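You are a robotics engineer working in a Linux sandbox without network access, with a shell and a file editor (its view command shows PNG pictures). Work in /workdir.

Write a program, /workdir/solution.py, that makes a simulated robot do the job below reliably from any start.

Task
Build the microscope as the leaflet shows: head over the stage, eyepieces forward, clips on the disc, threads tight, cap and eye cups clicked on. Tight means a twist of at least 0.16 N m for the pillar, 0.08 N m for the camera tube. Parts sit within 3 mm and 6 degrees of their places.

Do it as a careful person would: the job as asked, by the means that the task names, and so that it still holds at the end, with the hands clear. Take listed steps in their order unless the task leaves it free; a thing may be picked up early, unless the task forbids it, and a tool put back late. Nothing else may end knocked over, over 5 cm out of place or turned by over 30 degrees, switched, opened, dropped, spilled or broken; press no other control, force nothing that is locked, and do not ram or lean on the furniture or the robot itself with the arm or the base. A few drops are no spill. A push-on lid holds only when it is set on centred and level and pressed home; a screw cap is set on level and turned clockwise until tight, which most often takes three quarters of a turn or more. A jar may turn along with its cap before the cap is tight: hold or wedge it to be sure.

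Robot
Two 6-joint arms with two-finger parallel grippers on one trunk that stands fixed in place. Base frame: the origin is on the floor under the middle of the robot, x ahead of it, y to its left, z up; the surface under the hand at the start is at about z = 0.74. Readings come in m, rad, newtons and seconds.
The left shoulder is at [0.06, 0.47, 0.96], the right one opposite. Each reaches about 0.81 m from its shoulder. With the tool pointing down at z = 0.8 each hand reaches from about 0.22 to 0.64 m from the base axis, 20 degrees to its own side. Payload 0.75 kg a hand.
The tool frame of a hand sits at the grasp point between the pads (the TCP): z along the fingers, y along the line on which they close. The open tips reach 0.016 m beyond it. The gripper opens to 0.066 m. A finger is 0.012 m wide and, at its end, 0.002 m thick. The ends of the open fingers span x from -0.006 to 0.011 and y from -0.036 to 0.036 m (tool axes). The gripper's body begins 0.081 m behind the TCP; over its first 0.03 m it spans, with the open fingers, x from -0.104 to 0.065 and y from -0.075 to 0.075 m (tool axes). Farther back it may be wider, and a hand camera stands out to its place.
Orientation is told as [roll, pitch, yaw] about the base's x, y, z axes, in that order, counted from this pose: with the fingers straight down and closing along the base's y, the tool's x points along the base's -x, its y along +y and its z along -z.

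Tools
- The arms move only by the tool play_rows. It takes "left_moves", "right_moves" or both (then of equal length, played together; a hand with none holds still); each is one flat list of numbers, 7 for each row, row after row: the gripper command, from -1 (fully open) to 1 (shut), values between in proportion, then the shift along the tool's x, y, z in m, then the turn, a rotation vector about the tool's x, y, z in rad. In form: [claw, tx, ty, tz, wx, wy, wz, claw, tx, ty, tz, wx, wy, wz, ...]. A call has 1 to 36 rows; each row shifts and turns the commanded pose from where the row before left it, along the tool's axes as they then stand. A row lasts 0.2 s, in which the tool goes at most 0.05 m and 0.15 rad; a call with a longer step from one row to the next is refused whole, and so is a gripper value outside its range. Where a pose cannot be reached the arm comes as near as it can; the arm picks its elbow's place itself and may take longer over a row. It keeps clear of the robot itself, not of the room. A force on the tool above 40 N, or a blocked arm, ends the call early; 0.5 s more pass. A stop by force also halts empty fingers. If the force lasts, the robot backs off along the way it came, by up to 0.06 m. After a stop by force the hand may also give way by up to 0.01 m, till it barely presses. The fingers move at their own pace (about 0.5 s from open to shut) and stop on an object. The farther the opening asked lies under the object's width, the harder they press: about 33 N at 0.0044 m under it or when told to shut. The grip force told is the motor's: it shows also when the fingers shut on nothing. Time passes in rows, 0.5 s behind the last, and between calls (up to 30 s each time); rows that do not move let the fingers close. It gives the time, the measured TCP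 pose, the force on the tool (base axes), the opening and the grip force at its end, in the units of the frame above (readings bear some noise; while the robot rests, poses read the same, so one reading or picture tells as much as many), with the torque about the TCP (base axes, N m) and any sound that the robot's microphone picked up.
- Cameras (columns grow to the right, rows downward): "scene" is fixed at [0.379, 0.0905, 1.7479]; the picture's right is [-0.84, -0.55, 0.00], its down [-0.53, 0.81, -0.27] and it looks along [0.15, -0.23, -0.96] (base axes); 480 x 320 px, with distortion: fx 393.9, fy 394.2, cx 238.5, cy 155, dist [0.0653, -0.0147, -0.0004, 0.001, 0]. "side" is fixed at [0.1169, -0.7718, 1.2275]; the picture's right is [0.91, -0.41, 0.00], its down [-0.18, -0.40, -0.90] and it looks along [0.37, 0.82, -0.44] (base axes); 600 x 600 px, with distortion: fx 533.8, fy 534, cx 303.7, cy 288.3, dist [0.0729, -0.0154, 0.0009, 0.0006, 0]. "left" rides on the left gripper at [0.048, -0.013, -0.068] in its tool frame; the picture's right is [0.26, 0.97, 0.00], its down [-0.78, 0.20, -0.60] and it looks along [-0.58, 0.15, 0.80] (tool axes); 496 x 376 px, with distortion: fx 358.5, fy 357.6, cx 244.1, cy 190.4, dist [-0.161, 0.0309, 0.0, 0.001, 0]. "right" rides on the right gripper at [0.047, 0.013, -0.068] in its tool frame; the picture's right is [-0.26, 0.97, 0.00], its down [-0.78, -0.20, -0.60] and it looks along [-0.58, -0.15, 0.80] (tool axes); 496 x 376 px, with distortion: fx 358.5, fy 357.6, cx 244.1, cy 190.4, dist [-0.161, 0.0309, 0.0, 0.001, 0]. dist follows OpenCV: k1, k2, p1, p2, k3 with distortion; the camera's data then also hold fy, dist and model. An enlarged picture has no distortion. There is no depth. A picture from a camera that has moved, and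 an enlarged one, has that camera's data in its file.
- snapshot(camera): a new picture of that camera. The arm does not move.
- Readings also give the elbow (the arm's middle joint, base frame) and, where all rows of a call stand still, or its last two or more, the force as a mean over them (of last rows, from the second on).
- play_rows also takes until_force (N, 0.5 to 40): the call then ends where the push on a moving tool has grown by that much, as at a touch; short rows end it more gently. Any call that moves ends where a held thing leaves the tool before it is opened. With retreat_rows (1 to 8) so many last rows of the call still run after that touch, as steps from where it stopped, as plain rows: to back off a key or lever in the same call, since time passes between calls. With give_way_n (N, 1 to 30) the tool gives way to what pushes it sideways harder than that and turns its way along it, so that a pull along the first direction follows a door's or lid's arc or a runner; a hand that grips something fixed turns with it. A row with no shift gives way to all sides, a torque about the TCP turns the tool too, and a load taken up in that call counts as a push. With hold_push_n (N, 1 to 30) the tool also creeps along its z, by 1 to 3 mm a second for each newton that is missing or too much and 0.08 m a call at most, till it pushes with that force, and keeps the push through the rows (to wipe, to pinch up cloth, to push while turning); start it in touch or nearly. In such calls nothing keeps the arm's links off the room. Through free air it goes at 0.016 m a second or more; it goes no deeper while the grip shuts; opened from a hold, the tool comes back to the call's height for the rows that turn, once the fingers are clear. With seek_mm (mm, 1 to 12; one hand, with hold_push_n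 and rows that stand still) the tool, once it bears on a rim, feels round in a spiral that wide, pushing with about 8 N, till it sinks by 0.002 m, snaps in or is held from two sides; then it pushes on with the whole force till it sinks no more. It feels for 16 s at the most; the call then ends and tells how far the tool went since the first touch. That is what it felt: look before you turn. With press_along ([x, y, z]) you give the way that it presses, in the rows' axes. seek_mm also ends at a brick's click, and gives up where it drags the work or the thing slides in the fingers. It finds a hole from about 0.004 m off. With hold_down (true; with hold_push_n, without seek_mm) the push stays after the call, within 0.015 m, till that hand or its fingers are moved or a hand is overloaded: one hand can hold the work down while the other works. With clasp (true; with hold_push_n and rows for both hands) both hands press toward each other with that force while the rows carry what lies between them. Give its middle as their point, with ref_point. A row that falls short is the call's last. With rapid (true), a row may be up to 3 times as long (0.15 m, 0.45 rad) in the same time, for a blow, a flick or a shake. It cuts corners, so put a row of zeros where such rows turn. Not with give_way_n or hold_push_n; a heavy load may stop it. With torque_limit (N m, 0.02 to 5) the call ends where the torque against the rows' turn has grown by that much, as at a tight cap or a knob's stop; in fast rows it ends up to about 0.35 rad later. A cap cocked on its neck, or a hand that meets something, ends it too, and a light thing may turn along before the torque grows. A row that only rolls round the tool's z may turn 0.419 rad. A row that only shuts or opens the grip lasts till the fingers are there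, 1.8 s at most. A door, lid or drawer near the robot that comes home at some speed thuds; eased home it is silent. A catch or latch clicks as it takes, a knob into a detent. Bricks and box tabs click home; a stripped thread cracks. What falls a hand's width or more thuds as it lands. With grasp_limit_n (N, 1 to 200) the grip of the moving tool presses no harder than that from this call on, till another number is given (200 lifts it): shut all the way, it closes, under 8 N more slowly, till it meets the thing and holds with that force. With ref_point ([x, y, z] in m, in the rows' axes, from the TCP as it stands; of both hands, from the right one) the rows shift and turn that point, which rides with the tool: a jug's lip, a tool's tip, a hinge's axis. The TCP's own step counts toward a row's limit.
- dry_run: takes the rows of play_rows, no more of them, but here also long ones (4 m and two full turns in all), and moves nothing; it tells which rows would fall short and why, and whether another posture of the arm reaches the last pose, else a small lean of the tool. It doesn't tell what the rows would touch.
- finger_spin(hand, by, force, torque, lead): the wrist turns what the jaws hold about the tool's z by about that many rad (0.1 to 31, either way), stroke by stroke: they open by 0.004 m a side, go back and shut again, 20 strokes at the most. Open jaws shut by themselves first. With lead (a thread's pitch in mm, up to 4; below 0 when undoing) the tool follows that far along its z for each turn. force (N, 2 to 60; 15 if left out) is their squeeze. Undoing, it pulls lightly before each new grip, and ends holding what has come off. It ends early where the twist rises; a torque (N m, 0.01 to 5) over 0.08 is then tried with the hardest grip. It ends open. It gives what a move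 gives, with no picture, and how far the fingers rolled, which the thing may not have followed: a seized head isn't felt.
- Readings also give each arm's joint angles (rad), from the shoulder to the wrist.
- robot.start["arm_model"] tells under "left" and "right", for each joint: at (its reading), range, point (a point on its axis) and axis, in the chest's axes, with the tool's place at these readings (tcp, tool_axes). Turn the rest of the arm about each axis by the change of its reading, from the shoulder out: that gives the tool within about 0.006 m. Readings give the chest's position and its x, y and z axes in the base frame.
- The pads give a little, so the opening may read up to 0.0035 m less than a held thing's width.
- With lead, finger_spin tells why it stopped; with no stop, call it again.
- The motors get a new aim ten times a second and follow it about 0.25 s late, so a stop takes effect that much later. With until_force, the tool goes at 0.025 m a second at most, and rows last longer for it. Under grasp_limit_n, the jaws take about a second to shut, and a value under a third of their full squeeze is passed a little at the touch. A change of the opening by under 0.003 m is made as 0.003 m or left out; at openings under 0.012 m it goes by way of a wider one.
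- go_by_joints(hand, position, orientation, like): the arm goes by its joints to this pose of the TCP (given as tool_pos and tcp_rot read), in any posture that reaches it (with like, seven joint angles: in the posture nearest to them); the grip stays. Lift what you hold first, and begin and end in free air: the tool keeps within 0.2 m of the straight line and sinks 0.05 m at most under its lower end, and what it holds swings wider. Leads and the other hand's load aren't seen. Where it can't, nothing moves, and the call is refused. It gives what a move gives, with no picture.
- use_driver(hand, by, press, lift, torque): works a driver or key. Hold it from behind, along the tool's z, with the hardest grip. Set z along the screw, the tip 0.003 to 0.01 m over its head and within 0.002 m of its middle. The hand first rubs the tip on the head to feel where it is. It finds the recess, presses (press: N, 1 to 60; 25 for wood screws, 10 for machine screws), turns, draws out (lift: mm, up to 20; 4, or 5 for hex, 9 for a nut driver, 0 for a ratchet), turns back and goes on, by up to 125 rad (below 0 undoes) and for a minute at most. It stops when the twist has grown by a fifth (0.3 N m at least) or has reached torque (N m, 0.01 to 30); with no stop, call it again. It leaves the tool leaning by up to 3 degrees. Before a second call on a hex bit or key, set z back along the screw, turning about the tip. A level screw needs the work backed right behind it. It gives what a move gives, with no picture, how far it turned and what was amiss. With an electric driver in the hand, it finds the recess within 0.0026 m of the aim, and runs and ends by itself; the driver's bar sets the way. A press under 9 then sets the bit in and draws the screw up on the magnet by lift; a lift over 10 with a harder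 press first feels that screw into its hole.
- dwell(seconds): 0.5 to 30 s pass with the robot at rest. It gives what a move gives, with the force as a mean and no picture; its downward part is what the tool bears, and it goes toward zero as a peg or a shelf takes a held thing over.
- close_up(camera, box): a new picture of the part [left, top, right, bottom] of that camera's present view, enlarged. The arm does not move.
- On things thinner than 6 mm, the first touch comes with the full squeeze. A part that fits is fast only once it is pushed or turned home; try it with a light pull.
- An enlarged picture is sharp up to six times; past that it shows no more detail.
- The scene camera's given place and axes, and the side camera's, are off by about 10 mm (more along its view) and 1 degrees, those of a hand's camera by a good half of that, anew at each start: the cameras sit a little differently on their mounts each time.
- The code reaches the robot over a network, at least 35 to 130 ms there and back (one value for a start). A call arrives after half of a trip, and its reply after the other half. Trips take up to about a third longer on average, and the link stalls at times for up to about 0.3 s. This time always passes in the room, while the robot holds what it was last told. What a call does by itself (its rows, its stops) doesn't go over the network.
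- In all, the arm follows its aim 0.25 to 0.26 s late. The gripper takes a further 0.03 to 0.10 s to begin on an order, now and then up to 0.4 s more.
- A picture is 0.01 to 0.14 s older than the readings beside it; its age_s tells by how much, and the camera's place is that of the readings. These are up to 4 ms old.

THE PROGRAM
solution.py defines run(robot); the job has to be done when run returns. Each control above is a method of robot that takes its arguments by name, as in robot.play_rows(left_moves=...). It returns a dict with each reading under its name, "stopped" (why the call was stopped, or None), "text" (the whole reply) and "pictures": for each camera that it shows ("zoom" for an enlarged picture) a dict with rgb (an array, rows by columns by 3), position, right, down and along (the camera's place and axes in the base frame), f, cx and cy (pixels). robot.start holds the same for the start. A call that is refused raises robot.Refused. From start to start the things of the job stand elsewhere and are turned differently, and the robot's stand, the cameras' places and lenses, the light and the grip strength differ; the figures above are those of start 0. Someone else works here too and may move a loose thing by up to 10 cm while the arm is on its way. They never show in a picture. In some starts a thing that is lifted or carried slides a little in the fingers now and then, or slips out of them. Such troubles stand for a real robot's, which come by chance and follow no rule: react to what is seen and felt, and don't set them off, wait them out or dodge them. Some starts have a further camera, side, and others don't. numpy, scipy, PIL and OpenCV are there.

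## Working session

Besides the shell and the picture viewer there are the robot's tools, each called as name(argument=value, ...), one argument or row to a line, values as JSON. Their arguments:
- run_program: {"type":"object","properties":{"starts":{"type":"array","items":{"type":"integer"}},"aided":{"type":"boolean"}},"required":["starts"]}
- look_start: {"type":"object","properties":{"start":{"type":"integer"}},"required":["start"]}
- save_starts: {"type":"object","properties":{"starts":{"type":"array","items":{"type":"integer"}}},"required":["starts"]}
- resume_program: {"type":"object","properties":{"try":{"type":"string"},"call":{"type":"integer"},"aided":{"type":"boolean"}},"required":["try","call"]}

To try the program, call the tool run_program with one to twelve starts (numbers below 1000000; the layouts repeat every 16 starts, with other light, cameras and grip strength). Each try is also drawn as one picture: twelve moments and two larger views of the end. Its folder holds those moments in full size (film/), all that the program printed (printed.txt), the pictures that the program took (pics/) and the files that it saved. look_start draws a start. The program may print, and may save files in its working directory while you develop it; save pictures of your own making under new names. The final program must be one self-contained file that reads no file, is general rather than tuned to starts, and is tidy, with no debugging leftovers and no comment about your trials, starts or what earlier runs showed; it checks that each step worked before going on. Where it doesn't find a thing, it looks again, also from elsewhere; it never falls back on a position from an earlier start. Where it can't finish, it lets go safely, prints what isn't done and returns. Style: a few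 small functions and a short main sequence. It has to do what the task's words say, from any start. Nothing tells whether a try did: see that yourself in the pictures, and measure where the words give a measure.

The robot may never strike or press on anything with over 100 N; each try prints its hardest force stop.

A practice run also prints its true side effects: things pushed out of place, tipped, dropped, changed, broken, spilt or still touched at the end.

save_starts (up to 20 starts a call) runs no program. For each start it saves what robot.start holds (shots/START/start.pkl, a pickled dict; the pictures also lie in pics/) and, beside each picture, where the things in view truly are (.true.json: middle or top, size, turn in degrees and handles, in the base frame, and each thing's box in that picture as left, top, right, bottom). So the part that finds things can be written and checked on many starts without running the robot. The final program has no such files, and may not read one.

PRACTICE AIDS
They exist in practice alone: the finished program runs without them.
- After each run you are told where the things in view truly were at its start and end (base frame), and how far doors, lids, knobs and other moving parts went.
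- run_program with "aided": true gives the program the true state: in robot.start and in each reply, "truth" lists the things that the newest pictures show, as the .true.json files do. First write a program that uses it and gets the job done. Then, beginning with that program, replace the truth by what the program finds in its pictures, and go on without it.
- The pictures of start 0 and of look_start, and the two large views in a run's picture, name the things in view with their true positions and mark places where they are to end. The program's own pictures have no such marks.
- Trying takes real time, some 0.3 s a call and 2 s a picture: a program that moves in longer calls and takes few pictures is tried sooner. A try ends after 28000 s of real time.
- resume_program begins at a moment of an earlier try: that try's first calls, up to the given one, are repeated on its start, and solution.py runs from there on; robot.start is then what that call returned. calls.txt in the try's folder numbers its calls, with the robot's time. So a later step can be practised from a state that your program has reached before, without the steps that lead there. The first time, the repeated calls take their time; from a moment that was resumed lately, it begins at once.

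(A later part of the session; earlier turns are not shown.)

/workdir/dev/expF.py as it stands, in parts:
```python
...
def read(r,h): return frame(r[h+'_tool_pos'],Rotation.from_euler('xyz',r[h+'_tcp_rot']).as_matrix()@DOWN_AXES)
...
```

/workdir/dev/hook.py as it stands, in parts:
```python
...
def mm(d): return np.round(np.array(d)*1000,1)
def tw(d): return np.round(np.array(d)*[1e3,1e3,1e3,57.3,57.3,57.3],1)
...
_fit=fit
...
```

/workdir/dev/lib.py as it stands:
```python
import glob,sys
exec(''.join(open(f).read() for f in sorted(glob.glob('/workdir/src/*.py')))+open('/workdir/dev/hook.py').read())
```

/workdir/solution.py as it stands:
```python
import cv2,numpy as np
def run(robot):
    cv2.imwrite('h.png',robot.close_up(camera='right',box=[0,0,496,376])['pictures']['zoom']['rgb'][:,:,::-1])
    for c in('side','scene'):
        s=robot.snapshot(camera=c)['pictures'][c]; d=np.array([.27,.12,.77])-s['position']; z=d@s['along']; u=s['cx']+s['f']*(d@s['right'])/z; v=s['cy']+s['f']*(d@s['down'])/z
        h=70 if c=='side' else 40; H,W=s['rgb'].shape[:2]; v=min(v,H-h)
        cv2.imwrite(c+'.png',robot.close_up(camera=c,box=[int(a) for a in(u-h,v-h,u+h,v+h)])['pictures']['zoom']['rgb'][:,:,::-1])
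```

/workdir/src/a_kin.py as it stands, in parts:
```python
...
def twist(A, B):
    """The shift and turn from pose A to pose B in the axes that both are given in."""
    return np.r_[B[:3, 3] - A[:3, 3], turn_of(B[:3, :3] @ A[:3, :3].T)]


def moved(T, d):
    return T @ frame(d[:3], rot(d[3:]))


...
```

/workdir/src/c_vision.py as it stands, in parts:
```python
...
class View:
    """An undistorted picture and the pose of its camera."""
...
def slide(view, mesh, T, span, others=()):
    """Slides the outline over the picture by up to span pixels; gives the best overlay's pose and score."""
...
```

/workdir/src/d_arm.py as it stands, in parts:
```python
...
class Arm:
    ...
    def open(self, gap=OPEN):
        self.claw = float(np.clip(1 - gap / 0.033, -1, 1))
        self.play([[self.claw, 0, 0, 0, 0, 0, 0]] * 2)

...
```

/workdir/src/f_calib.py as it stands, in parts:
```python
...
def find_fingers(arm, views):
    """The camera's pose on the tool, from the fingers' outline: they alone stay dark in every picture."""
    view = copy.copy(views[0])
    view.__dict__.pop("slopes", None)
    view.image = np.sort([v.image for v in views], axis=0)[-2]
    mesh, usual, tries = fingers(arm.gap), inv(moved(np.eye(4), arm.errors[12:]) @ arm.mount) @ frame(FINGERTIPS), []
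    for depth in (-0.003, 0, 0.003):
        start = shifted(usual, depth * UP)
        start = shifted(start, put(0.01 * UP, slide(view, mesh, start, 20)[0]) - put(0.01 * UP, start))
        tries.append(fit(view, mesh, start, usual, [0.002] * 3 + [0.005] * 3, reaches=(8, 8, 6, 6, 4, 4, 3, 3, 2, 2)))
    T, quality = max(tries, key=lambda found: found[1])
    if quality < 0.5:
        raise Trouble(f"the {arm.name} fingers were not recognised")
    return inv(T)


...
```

View /workdir/pics/a.png

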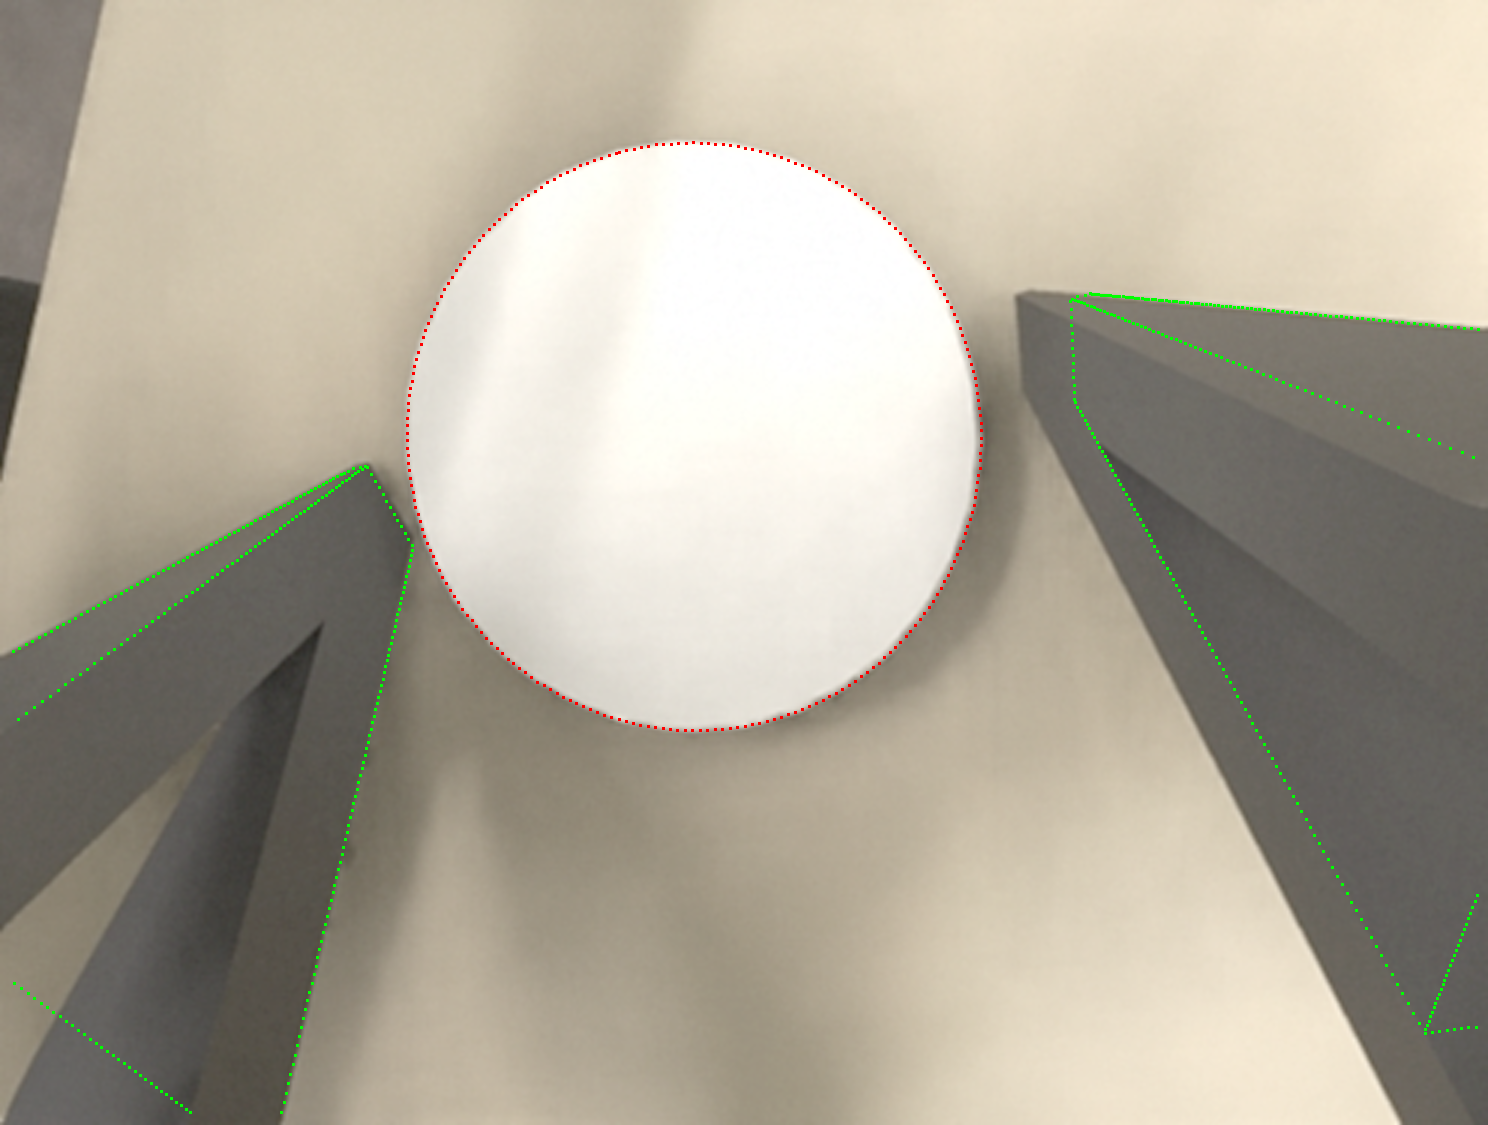

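```bash
cd /workdir; python - <<'E'
p='src/f_calib.py'; s=open(p).read()
s=s.replace('''    for depth in (-0.003, 0, 0.003):
''','''    mesh.crease[:] = False
    for depth in np.arange(-0.009, 0.01, 0.003):
''').replace("slide(view, mesh, start, 20)","slide(view, mesh, start, 30)").replace("[0.002] * 3 + [0.005] * 3, reaches=(8, 8, 6, 6, 4, 4, 3, 3, 2, 2))","[0.004] * 3 + [0.005] * 3, reaches=(8, 8, 6, 6, 4, 4, 3, 3, 2, 2))")
open(p,'w').write(s)
E
cat > dev/t.py <<'E'
exec(open('dev/lib.py').read())
def load(v):
    w=View(dict(right=v['T'][:3,0],down=v['T'][:3,1],along=v['T'][:3,2],position=v['T'][:3,3],f=v['f'],cx=v['c'][0],cy=v['c'][1],rgb=cv2.imdecode(v['rgb'],1))); return w
_f2=fit
def fit(*a,**k):
    r=_fit(*a,**k); print('   ',mm(inv(r[0])[:3,3]),'%.2f'%r[1],end=''); return r
for r in sorted(glob.glob('runs/034*')):
    V=pickle.load(open(r+'/views.pkl','rb')); cp=pickle.load(open(r+'/cp_cal.pkl','rb'))
    for (A,_),ids in zip(cp['arms'],(range(10,19),range(9))):
        a=Arm.__new__(Arm); a.__dict__.update(A); a.errors=a.errors.copy(); a.errors[12:]=twist(np.eye(4),moved(np.eye(4),a.errors[12:])@a.mount@inv(a.given_mount)); old=a.mount; a.mount=a.given_mount
        m=find_fingers(a,[load(V[i]) for i in ids]); print('\n',r,a.name,mm(m[:3,3]),'was',mm(old[:3,3]),'errors',tw(twist(np.eye(4),moved(np.eye(4),a.errors[12:])@a.mount@inv(m))))
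E
python dev/t.py
```

```text
    [ 37.5  17.3 -57.6] 0.64    [ 40.5  12.3 -61.2] 0.78    [ 40.5  12.3 -61.2] 0.78    [ 42.1  15.7 -67.8] 0.75    [ 42.1  15.7 -67.8] 0.75    [ 43.6  15.4 -72. ] 0.58    [ 45.   14.4 -75.8] 0.55
 runs/034_start0 right [ 40.5  12.3 -61.2] was [ 40.6  12.2 -61.4] errors [ 4.4  3.7 -7.  -0.1  0.   0.4]
    [ 40.6 -16.7 -49.6] 0.68    [ 43.9 -11.4 -52.5] 0.71    [ 45.7 -15.3 -59.2] 0.89    [ 45.7 -15.3 -59.2] 0.89    [ 45.7 -15.3 -59.2] 0.89    [ 45.7 -15.3 -59.2] 0.89    [ 47.4 -14.2 -63.4] 0.67
 runs/034_start0 left [ 45.7 -15.3 -59.2] was [ 45.8 -15.2 -59.2] errors [ 3.8  0.3  0.4 -0.2 -0.1  0.5]
    [ 47.3  11.4 -66.2] 0.60    [ 47.2  15.1 -69.7] 0.53    [ 49.4  14.1 -75.4] 0.76    [ 49.4  14.1 -75.3] 0.76    [ 49.4  14.1 -75.3] 0.76    [ 49.4  14.1 -75.3] 0.76    [ 50.5  13.4 -78.3] 0.56
 runs/034_start13 right [ 49.4  14.1 -75.3] was [ 49.5  13.9 -75.3] errors [ 3.9  1.   0.3 -0.2  0.   0.1]
    [ 40.3  -3.6 -58.9] 0.68    [ 40.3  -3.6 -59. ] 0.68    [ 42.1  -6.3 -65.4] 0.62    [ 42.8  -7.5 -67.2] 0.79    [ 42.8  -7.5 -67.2] 0.78    [ 43.9  -6.7 -70.6] 0.59    [ 44.5  -6.1 -72.3] 0.57
 runs/034_start13 left [ 42.8  -7.5 -67.2] was [ 43.   -7.4 -67. ] errors [ 4.2 -0.5  0.9 -0.   0.1  0.2]
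    [ 40.   15.1 -59.1] 0.69    [ 44.3  13.5 -69.2] 0.74    [ 44.7  13.1 -69.9] 0.80    [ 44.7  13.1 -70. ] 0.80    [ 44.7  13.1 -69.9] 0.80    [ 44.7  13.1 -69.9] 0.80    [ 46.2  11.9 -74.5] 0.59
 runs/034_start5 right [ 44.7  13.1 -69.9] was [ 44.7  12.9 -69.8] errors [ 3.8 -0.1  1.3 -0.1  0.   0.1]
    [ 40.6 -10.1 -60.5] 0.95    [ 40.6 -10.1 -60.5] 0.95    [ 40.6 -10.1 -60.5] 0.95    [ 40.6 -10.1 -60.5] 0.95    [ 40.6 -10.1 -60.5] 0.95    [ 41.5 -11.6 -64. ] 0.62    [ 44.5  -8.3 -69.3] 0.45
 runs/034_start5 left [ 40.6 -10.1 -60.5] was [ 40.8 -10.1 -60.1] errors [ 4.1 -0.4 -1.9  0.2 -0.  -0.3]
```

```bash
cd /workdir && wc -l src/*.py dev/*.py && cat dev/mk.sh && cat src/a_kin.py src/b_shapes.py
```

```text
   102 src/a_kin.py
   126 src/b_shapes.py
   137 src/c_vision.py
   234 src/d_arm.py
   145 src/e_room.py
    80 src/f_calib.py
   253 src/h_handle.py
   152 src/i_build.py
    19 dev/ba.py
    23 dev/ba1.py
    69 dev/ba2.py
    59 dev/ba3.py
    45 dev/cover.py
    14 dev/draw.py
    20 dev/err1.py
    24 dev/err2.py
    29 dev/expB.py
    24 dev/expC.py
    31 dev/expD.py
    33 dev/expE.py
    14 dev/expF.py
    42 dev/fing.py
    12 dev/fric.py
    59 dev/geo.py
    93 dev/hook.py
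    39 dev/kin.py
     2 dev/lib.py
    21 dev/m1.py
     7 dev/m2.py
    21 dev/m3.py
    32 dev/m4.py
     7 dev/m5.py
    11 dev/m6.py
    17 dev/m7.py
    12 dev/m8.py
    27 dev/m9.py
    23 dev/mg.py
    13 dev/mh.py
    20 dev/mont.py
     8 dev/plot.py
    11 dev/t.py
     5 dev/tr.py
     7 dev/truth.py
    58 dev/util.py
   130 dev/vis.py
  2310 total
#!/bin/bash
# mk.sh main.py [checkpoint.pkl]
cd /workdir; cat src/*.py dev/hook.py dev/util.py > solution.py
if [ -n "$2" ]; then python - "$2" >> solution.py <<'P'
import sys,base64,zlib,pickle
b=open(sys.argv[1],'rb').read(); print('BLOB=%r'%base64.b64encode(zlib.compress(b))); print('call',pickle.loads(b)['calls'],file=sys.stderr)
P
else echo 'BLOB=None' >> solution.py; fi
cat dev/$1 >> solution.py; python -m py_compile solution.py
"""Builds the microscope: finds the parts, calibrates both arms on the base, then fits part after part by sight and feel."""
import copy
import itertools
from functools import cached_property

import cv2
import numpy as np
from scipy.optimize import least_squares
from scipy.spatial import cKDTree
from scipy.spatial.transform import Rotation

# ---------------------------------------------------------------- poses and arm geometry

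UP = np.array([0.0, 0.0, 1.0])
DOWN_AXES = np.diag([-1.0, 1.0, -1.0])
UPPER, FORE, HAND, KINK = 0.30594, 0.3, 0.1998, 0.1965
LOW = np.array([-3.0, -1.55, 0.12, -3.0, 0.12, -3.0])
HIGH = np.array([3.0, 1.38, 2.85, 3.0, 2.15, 3.0])


def frame(p=(0, 0, 0), R=np.eye(3)):
    T = np.eye(4)
    T[:3, :3], T[:3, 3] = R, p
    return T


def rot(v):
    return cv2.Rodrigues(np.array(v, float))[0]


def turn_of(R):
    return Rotation.from_matrix(R).as_rotvec()


def inv(T):
    return frame(-T[:3, :3].T @ T[:3, 3], T[:3, :3].T)


def put(points, T):
    return points @ T[:3, :3].T + T[:3, 3]


def twist(A, B):
    """The shift and turn from pose A to pose B in the axes that both are given in."""
    return np.r_[B[:3, 3] - A[:3, 3], turn_of(B[:3, :3] @ A[:3, :3].T)]


def moved(T, d):
    return T @ frame(d[:3], rot(d[3:]))


def shifted(T, d):
    return frame(d) @ T


def yawed(p, yaw=0.0):
    return frame(p, rot([0, 0, yaw]))


def tool(p, heading, tilt, roll=0.0):
    """A tool pose with the fingers tilted from straight down toward the heading."""
    return frame(p, rot([0, 0, heading]) @ rot([0, -tilt, 0]) @ DOWN_AXES @ rot([0, 0, roll]))


def forward(shoulder, q):
    """Tool pose, joint axes and joint places for heading, lift, elbow and the three wrist angles."""
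    R, p, axes, places = np.eye(3), shoulder, [], []
    for k, length, a in zip((2, 1, 1, 2, 1, 2), (0, UPPER, FORE, 0, 0, HAND), q):
        axes.append(R[:, k])
        places.append(p)
        R = R @ rot(np.eye(3)[k] * a)
        p = p + R[:, 2] * length
    return frame(p, R), np.array(axes), np.array(places)


def jacobian(shoulder, q):
    T, axes, places = forward(shoulder, q)
    return np.vstack([np.cross(axes, T[:3, 3] - places).T, axes.T])


def weight(shoulder, q):
    """The moment of the arm's own weight about each joint."""
    T, axes, at = forward(shoulder, q)
    links = [(1, 0.8, at[1] + at[2]), (3, 0.8, at[2] + at[4]), (5, 1.0, at[4] + T[:3, 3])]
    return sum((np.cross(mid / 2 - at, -9.8 * mass * UP) * axes).sum(1) * (np.arange(6) <= last)
               for last, mass, mid in links)


def inverse(shoulder, T, near=None):
    """Joint angles for a tool pose, with the wrist bent one way and wound as in the given posture; None out of reach."""
    w = T[:3, 3] - HAND * T[:3, 2] - shoulder
    c = (w @ w - UPPER ** 2 - FORE ** 2) / (2 * UPPER * FORE)
    if abs(c) >= 1:
        return None
    bend = np.arccos(c)
    heading = np.arctan2(w[1], w[0])
    lift = np.arctan2(np.hypot(w[0], w[1]), w[2]) - np.arctan2(FORE * np.sin(bend), UPPER + FORE * c)
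    R = (rot([0, 0, heading]) @ rot([0, lift + bend, 0])).T @ T[:3, :3]
    wrist = np.array([np.arctan2(R[1, 2], R[0, 2]), np.arccos(np.clip(R[2, 2], -1, 1)), np.arctan2(R[2, 1], -R[2, 0])])
    if near is not None:
        wrist = near[3:] + (wrist - near[3:] + np.pi) % (2 * np.pi) - np.pi
    return np.r_[heading, lift, bend, wrist]


# ---------------------------------------------------------------- shapes (sizes in mm)

BLACK, GREY, RED, STEEL, WHITE = 0.05, 0.15, 0.35, 0.6, 0.9


class Mesh:
    """Quads and their edges, joined from solids that are given as stacks of rings."""

    def __init__(self, *solids):
        v, f, e, side, tone = [], [], [], [], []
        for rings, shade in solids:
            K, N, _ = rings.shape
            k, n = np.meshgrid(np.arange(K), np.arange(N), indexing="ij")
            first = sum(map(len, v))
            ids = lambda *steps: first + np.stack([(k + a) % K * N + (n + b) % N for a, b in steps], -1).reshape(K * N, -1)
            v.append(rings.reshape(-1, 3) / 1000)
            f.append(ids((0, 0), (0, 1), (1, 1), (1, 0)))
            e += [ids((0, 0), (0, 1)), ids((0, 0), (1, 0))]
            side += [ids((0, 0), (-1, 0)), ids((0, 0), (0, -1))]
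            tone.append(np.repeat(np.broadcast_to(shade, K), N))
        self.v, self.f, e, side, self.tone = map(np.concatenate, (v, f, e, side, tone))
        quad = self.v[self.f]
        n = np.cross(quad[:, 2] - quad[:, 0], quad[:, 3] - quad[:, 1])
        self.n = n / (np.linalg.norm(n, axis=1, keepdims=True) + 1e-18)
        real = np.linalg.norm(self.v[e[:, 0]] - self.v[e[:, 1]], axis=1) > 1e-5
        self.e, self.side = e[real], side[real]
        a, b = self.side.T
        self.crease = ((self.n[a] * self.n[b]).sum(1) < 0.85) | (self.tone[a] != self.tone[b])
        self.middle = (self.v.min(0) + self.v.max(0)) / 2

    def cloud(self, spacing):
        """Points spread over the surface."""
        points = []
        for a, b, c, d in self.v[self.f]:
            u, w = (np.linspace(0, 1, 2 + int(np.linalg.norm(side, axis=1).max() / spacing))
                    for side in ([b - a, c - d], [d - a, c - b]))
            near, far = a + np.outer(u, b - a), d + np.outer(u, c - d)
            points.append((near + w[:, None, None] * (far - near)).reshape(-1, 3))
        points = np.concatenate(points)
        return points[np.unique(np.rint(points / spacing), axis=0, return_index=True)[1]]

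    @cached_property
    def tree(self):
        return cKDTree(self.cloud(0.003))

    @cached_property
    def coarse(self):
        return self.cloud(0.012)


def at(x=0, y=0, z=0, turn=(0, 0, 0)):
    return frame((x, y, z), rot(np.radians(turn)))


def lathe(profile, tone, place=np.eye(4), n=48):
    r, z = np.array(profile, float).T
    a = np.arange(n) * 2 * np.pi / n
    return put(np.stack([np.outer(r, np.cos(a)), np.outer(r, np.sin(a)), np.outer(z, np.ones(n))], -1), place), tone


def rod(r, z0, z1, bevel=0):
    return [(0, z0), (r, z0), *([(r, z1 - bevel)] if bevel else []), (r - bevel, z1), (0, z1)]


def ring(bore, r, z0, z1, funnel=0, bevel=0):
    return [(bore, z0), *rod(r, z0, z1, bevel)[1:-1], (bore + funnel, z1), *([(bore, z1 - funnel)] if funnel else [])]


def loft(sections, tone, place=np.eye(4)):
    ends = [[np.mean(s, 0)] * len(s) for s in (sections[0], sections[-1])]
    return put(np.array([ends[0], *sections, ends[1]], float), place), tone


def plate(x0, x1, y, z, corner):
    a = np.radians(np.arange(4)[:, None] * 90 + np.linspace(0, 90, 6)).ravel()
    hubs = [[x1 - corner, y - corner], [x0 + corner, y - corner], [x0 + corner, corner - y], [x1 - corner, corner - y]]
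    return np.c_[np.repeat(hubs, 6, 0) + corner * np.c_[np.cos(a), np.sin(a)], np.full(24, z)]


def slab(x0, x1, y, z0, z1, corner, tone, below=0, above=0):
    """A box with round corners, and with its lower and upper edges rounded by these radii."""
    arc = lambda r: [(r - r * np.cos(a), r - r * np.sin(a)) for a in np.radians([0, 30, 60, 90])[:4 if r else 1]]
    levels = [(d, z0 + h) for d, h in arc(below)[::-1]] + [(d, z1 - h) for d, h in arc(above)]
    return loft([plate(x0 + d, x1 - d, y - d, z, corner - d) for d, z in levels], tone)


def fingers(gap):
    """Both fingers in the tool frame, for an opening in m."""
    g = gap * 500
    section = lambda x0, x1, i, o0, o1, z, s: [(x1, s * (g + i), z), (x1, s * (g + o1), z), (x0, s * (g + o0), z), (x0, s * (g + i), z)][::s]
    return Mesh(*[loft([section(-23, 15, 5.3, 18.5, 23.5, -34, s), section(-5, 5, 0, 1.6, 1.6, 16, s)], BLACK) for s in (1, -1)])


def ocular(side):
    """The mouth of one of the head's two slanted tubes."""
    return at(-43.2, 30 * side, 111.6, (0, -30, 0))


SHAPES = {
    "base": Mesh(slab(-105, 105, 75, 0, 22, 16, WHITE, 2.5, 2.5), lathe(ring(28.6, 32.4, 22, 23.8), BLACK, at(-28)),
                 *[lathe(ring(3.5, 7.8, 22, 30.2, 1.5, 0.8), STEEL, at(-28, y), 24) for y in (54, -54)],
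                 lathe(rod(18.4, 22, 24.8), WHITE, at(71.8), 32), lathe(rod(4.8, 24.8, 39, 1), STEEL, at(71.8), 24)),
    "disc": Mesh(lathe(rod(28, 0.5, 8.3), WHITE)),
    "clip": Mesh(lathe(rod(2.5, 0, 8), STEEL, n=16), lathe(rod(6.5, 9, 21.7, 1), STEEL, n=24), slab(-4, 38, 4.5, 8, 9, 0.2, STEEL)),
    "pillar": Mesh(lathe([(0, 0), (14, 0), (14, 84.7), (11, 84.7), (11, 168), (9.1, 171), (5.8, 171), (5.8, 177.3), (5.2, 178), (0, 178)], STEEL)),
    "collar": Mesh(lathe(ring(11.5, 19, 0, 14, 1.2), BLACK)),
    "arm": Mesh(slab(-20.1, 20.1, 20.1, 0, 52, 5.5, WHITE), lathe(rod(12.1, 52, 52.1), GREY, n=32),
                slab(-54, -20, 17.1, 0, 46, 2.7, WHITE, 0, 2.5), slab(-71, -53, 14, 0, 17.5, 1, WHITE),
                lathe(ring(25.5, 32, 0, 17.8, 2), WHITE, at(-100.2)),
                *[lathe(rod(15.7, 22, 36, 1.5), BLACK, at(-36.1, 0, 26, (90 * s, 0, 0)), 24) for s in (1, -1)]),
    "cap": Mesh(lathe(rod(13, 0, 16, 3), BLACK)),
    "head": Mesh(lathe([(0, 0), (23.3, 0), (24.8, 1.5), (24.8, 45.7), (0, 45.7)], BLACK), slab(-32, 33.4, 28.6, 45.7, 87.7, 11, WHITE, 2.7, 2.7),
                 lathe(rod(15, 87.7, 90.5), BLACK, at(15.8), 32), lathe(rod(10.5, 90.5, 98.6, 1), STEEL, at(15.8), 32),
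                 *[lathe(ring(11.9, 15, -22, 0, 1.2, 0.5), BLACK, ocular(s), 32) for s in (1, -1)],
                 *[lathe([(0, -54), (17.7, -54), (18, -27), (15, -22), (0, -22)], [WHITE] * 3 + [GREY] * 2, ocular(s), 32) for s in (1, -1)]),
    "tube": Mesh(lathe([(0, 0), (15.1, 0), (15.1, 42.5), (14.6, 44), (13.2, 44), (12, 42.7), (12, 22), (0, 22)], STEEL)),
    "camera": Mesh(lathe([(0, 0), (11.5, 0), (11.5, 20), (20, 20), (20, 48), (18, 50), (9, 50), (0, 50)], [BLACK] * 2 + [RED] * 4 + [BLACK] * 2)),
    "eyepiece": Mesh(lathe([(0, 0), (11.5, 0), (11.5, 19), (14.9, 19), (14.9, 35), (12, 35), (12, 42), (11, 43), (9, 43), (0, 43)],
                           [STEEL] * 2 + [BLACK] * 6 + [GREY] * 2)),
    "cup": Mesh(lathe([(12.4, 0), (15.8, 0), (15.8, 7.5), (18, 9.3), (18, 16.9), (15.9, 16.9), (13.5, 14.6), (13.5, 9.1), (12.4, 9.1)], BLACK)),
    "rest": Mesh(slab(-24, 24, 104, 0, 16, 3.5, GREY)),
    "cradle": Mesh(lathe(ring(12, 24, 0, 19.5), GREY)),
    "foot": Mesh(lathe(rod(34, 0, 7.5), GREY)),
}
```

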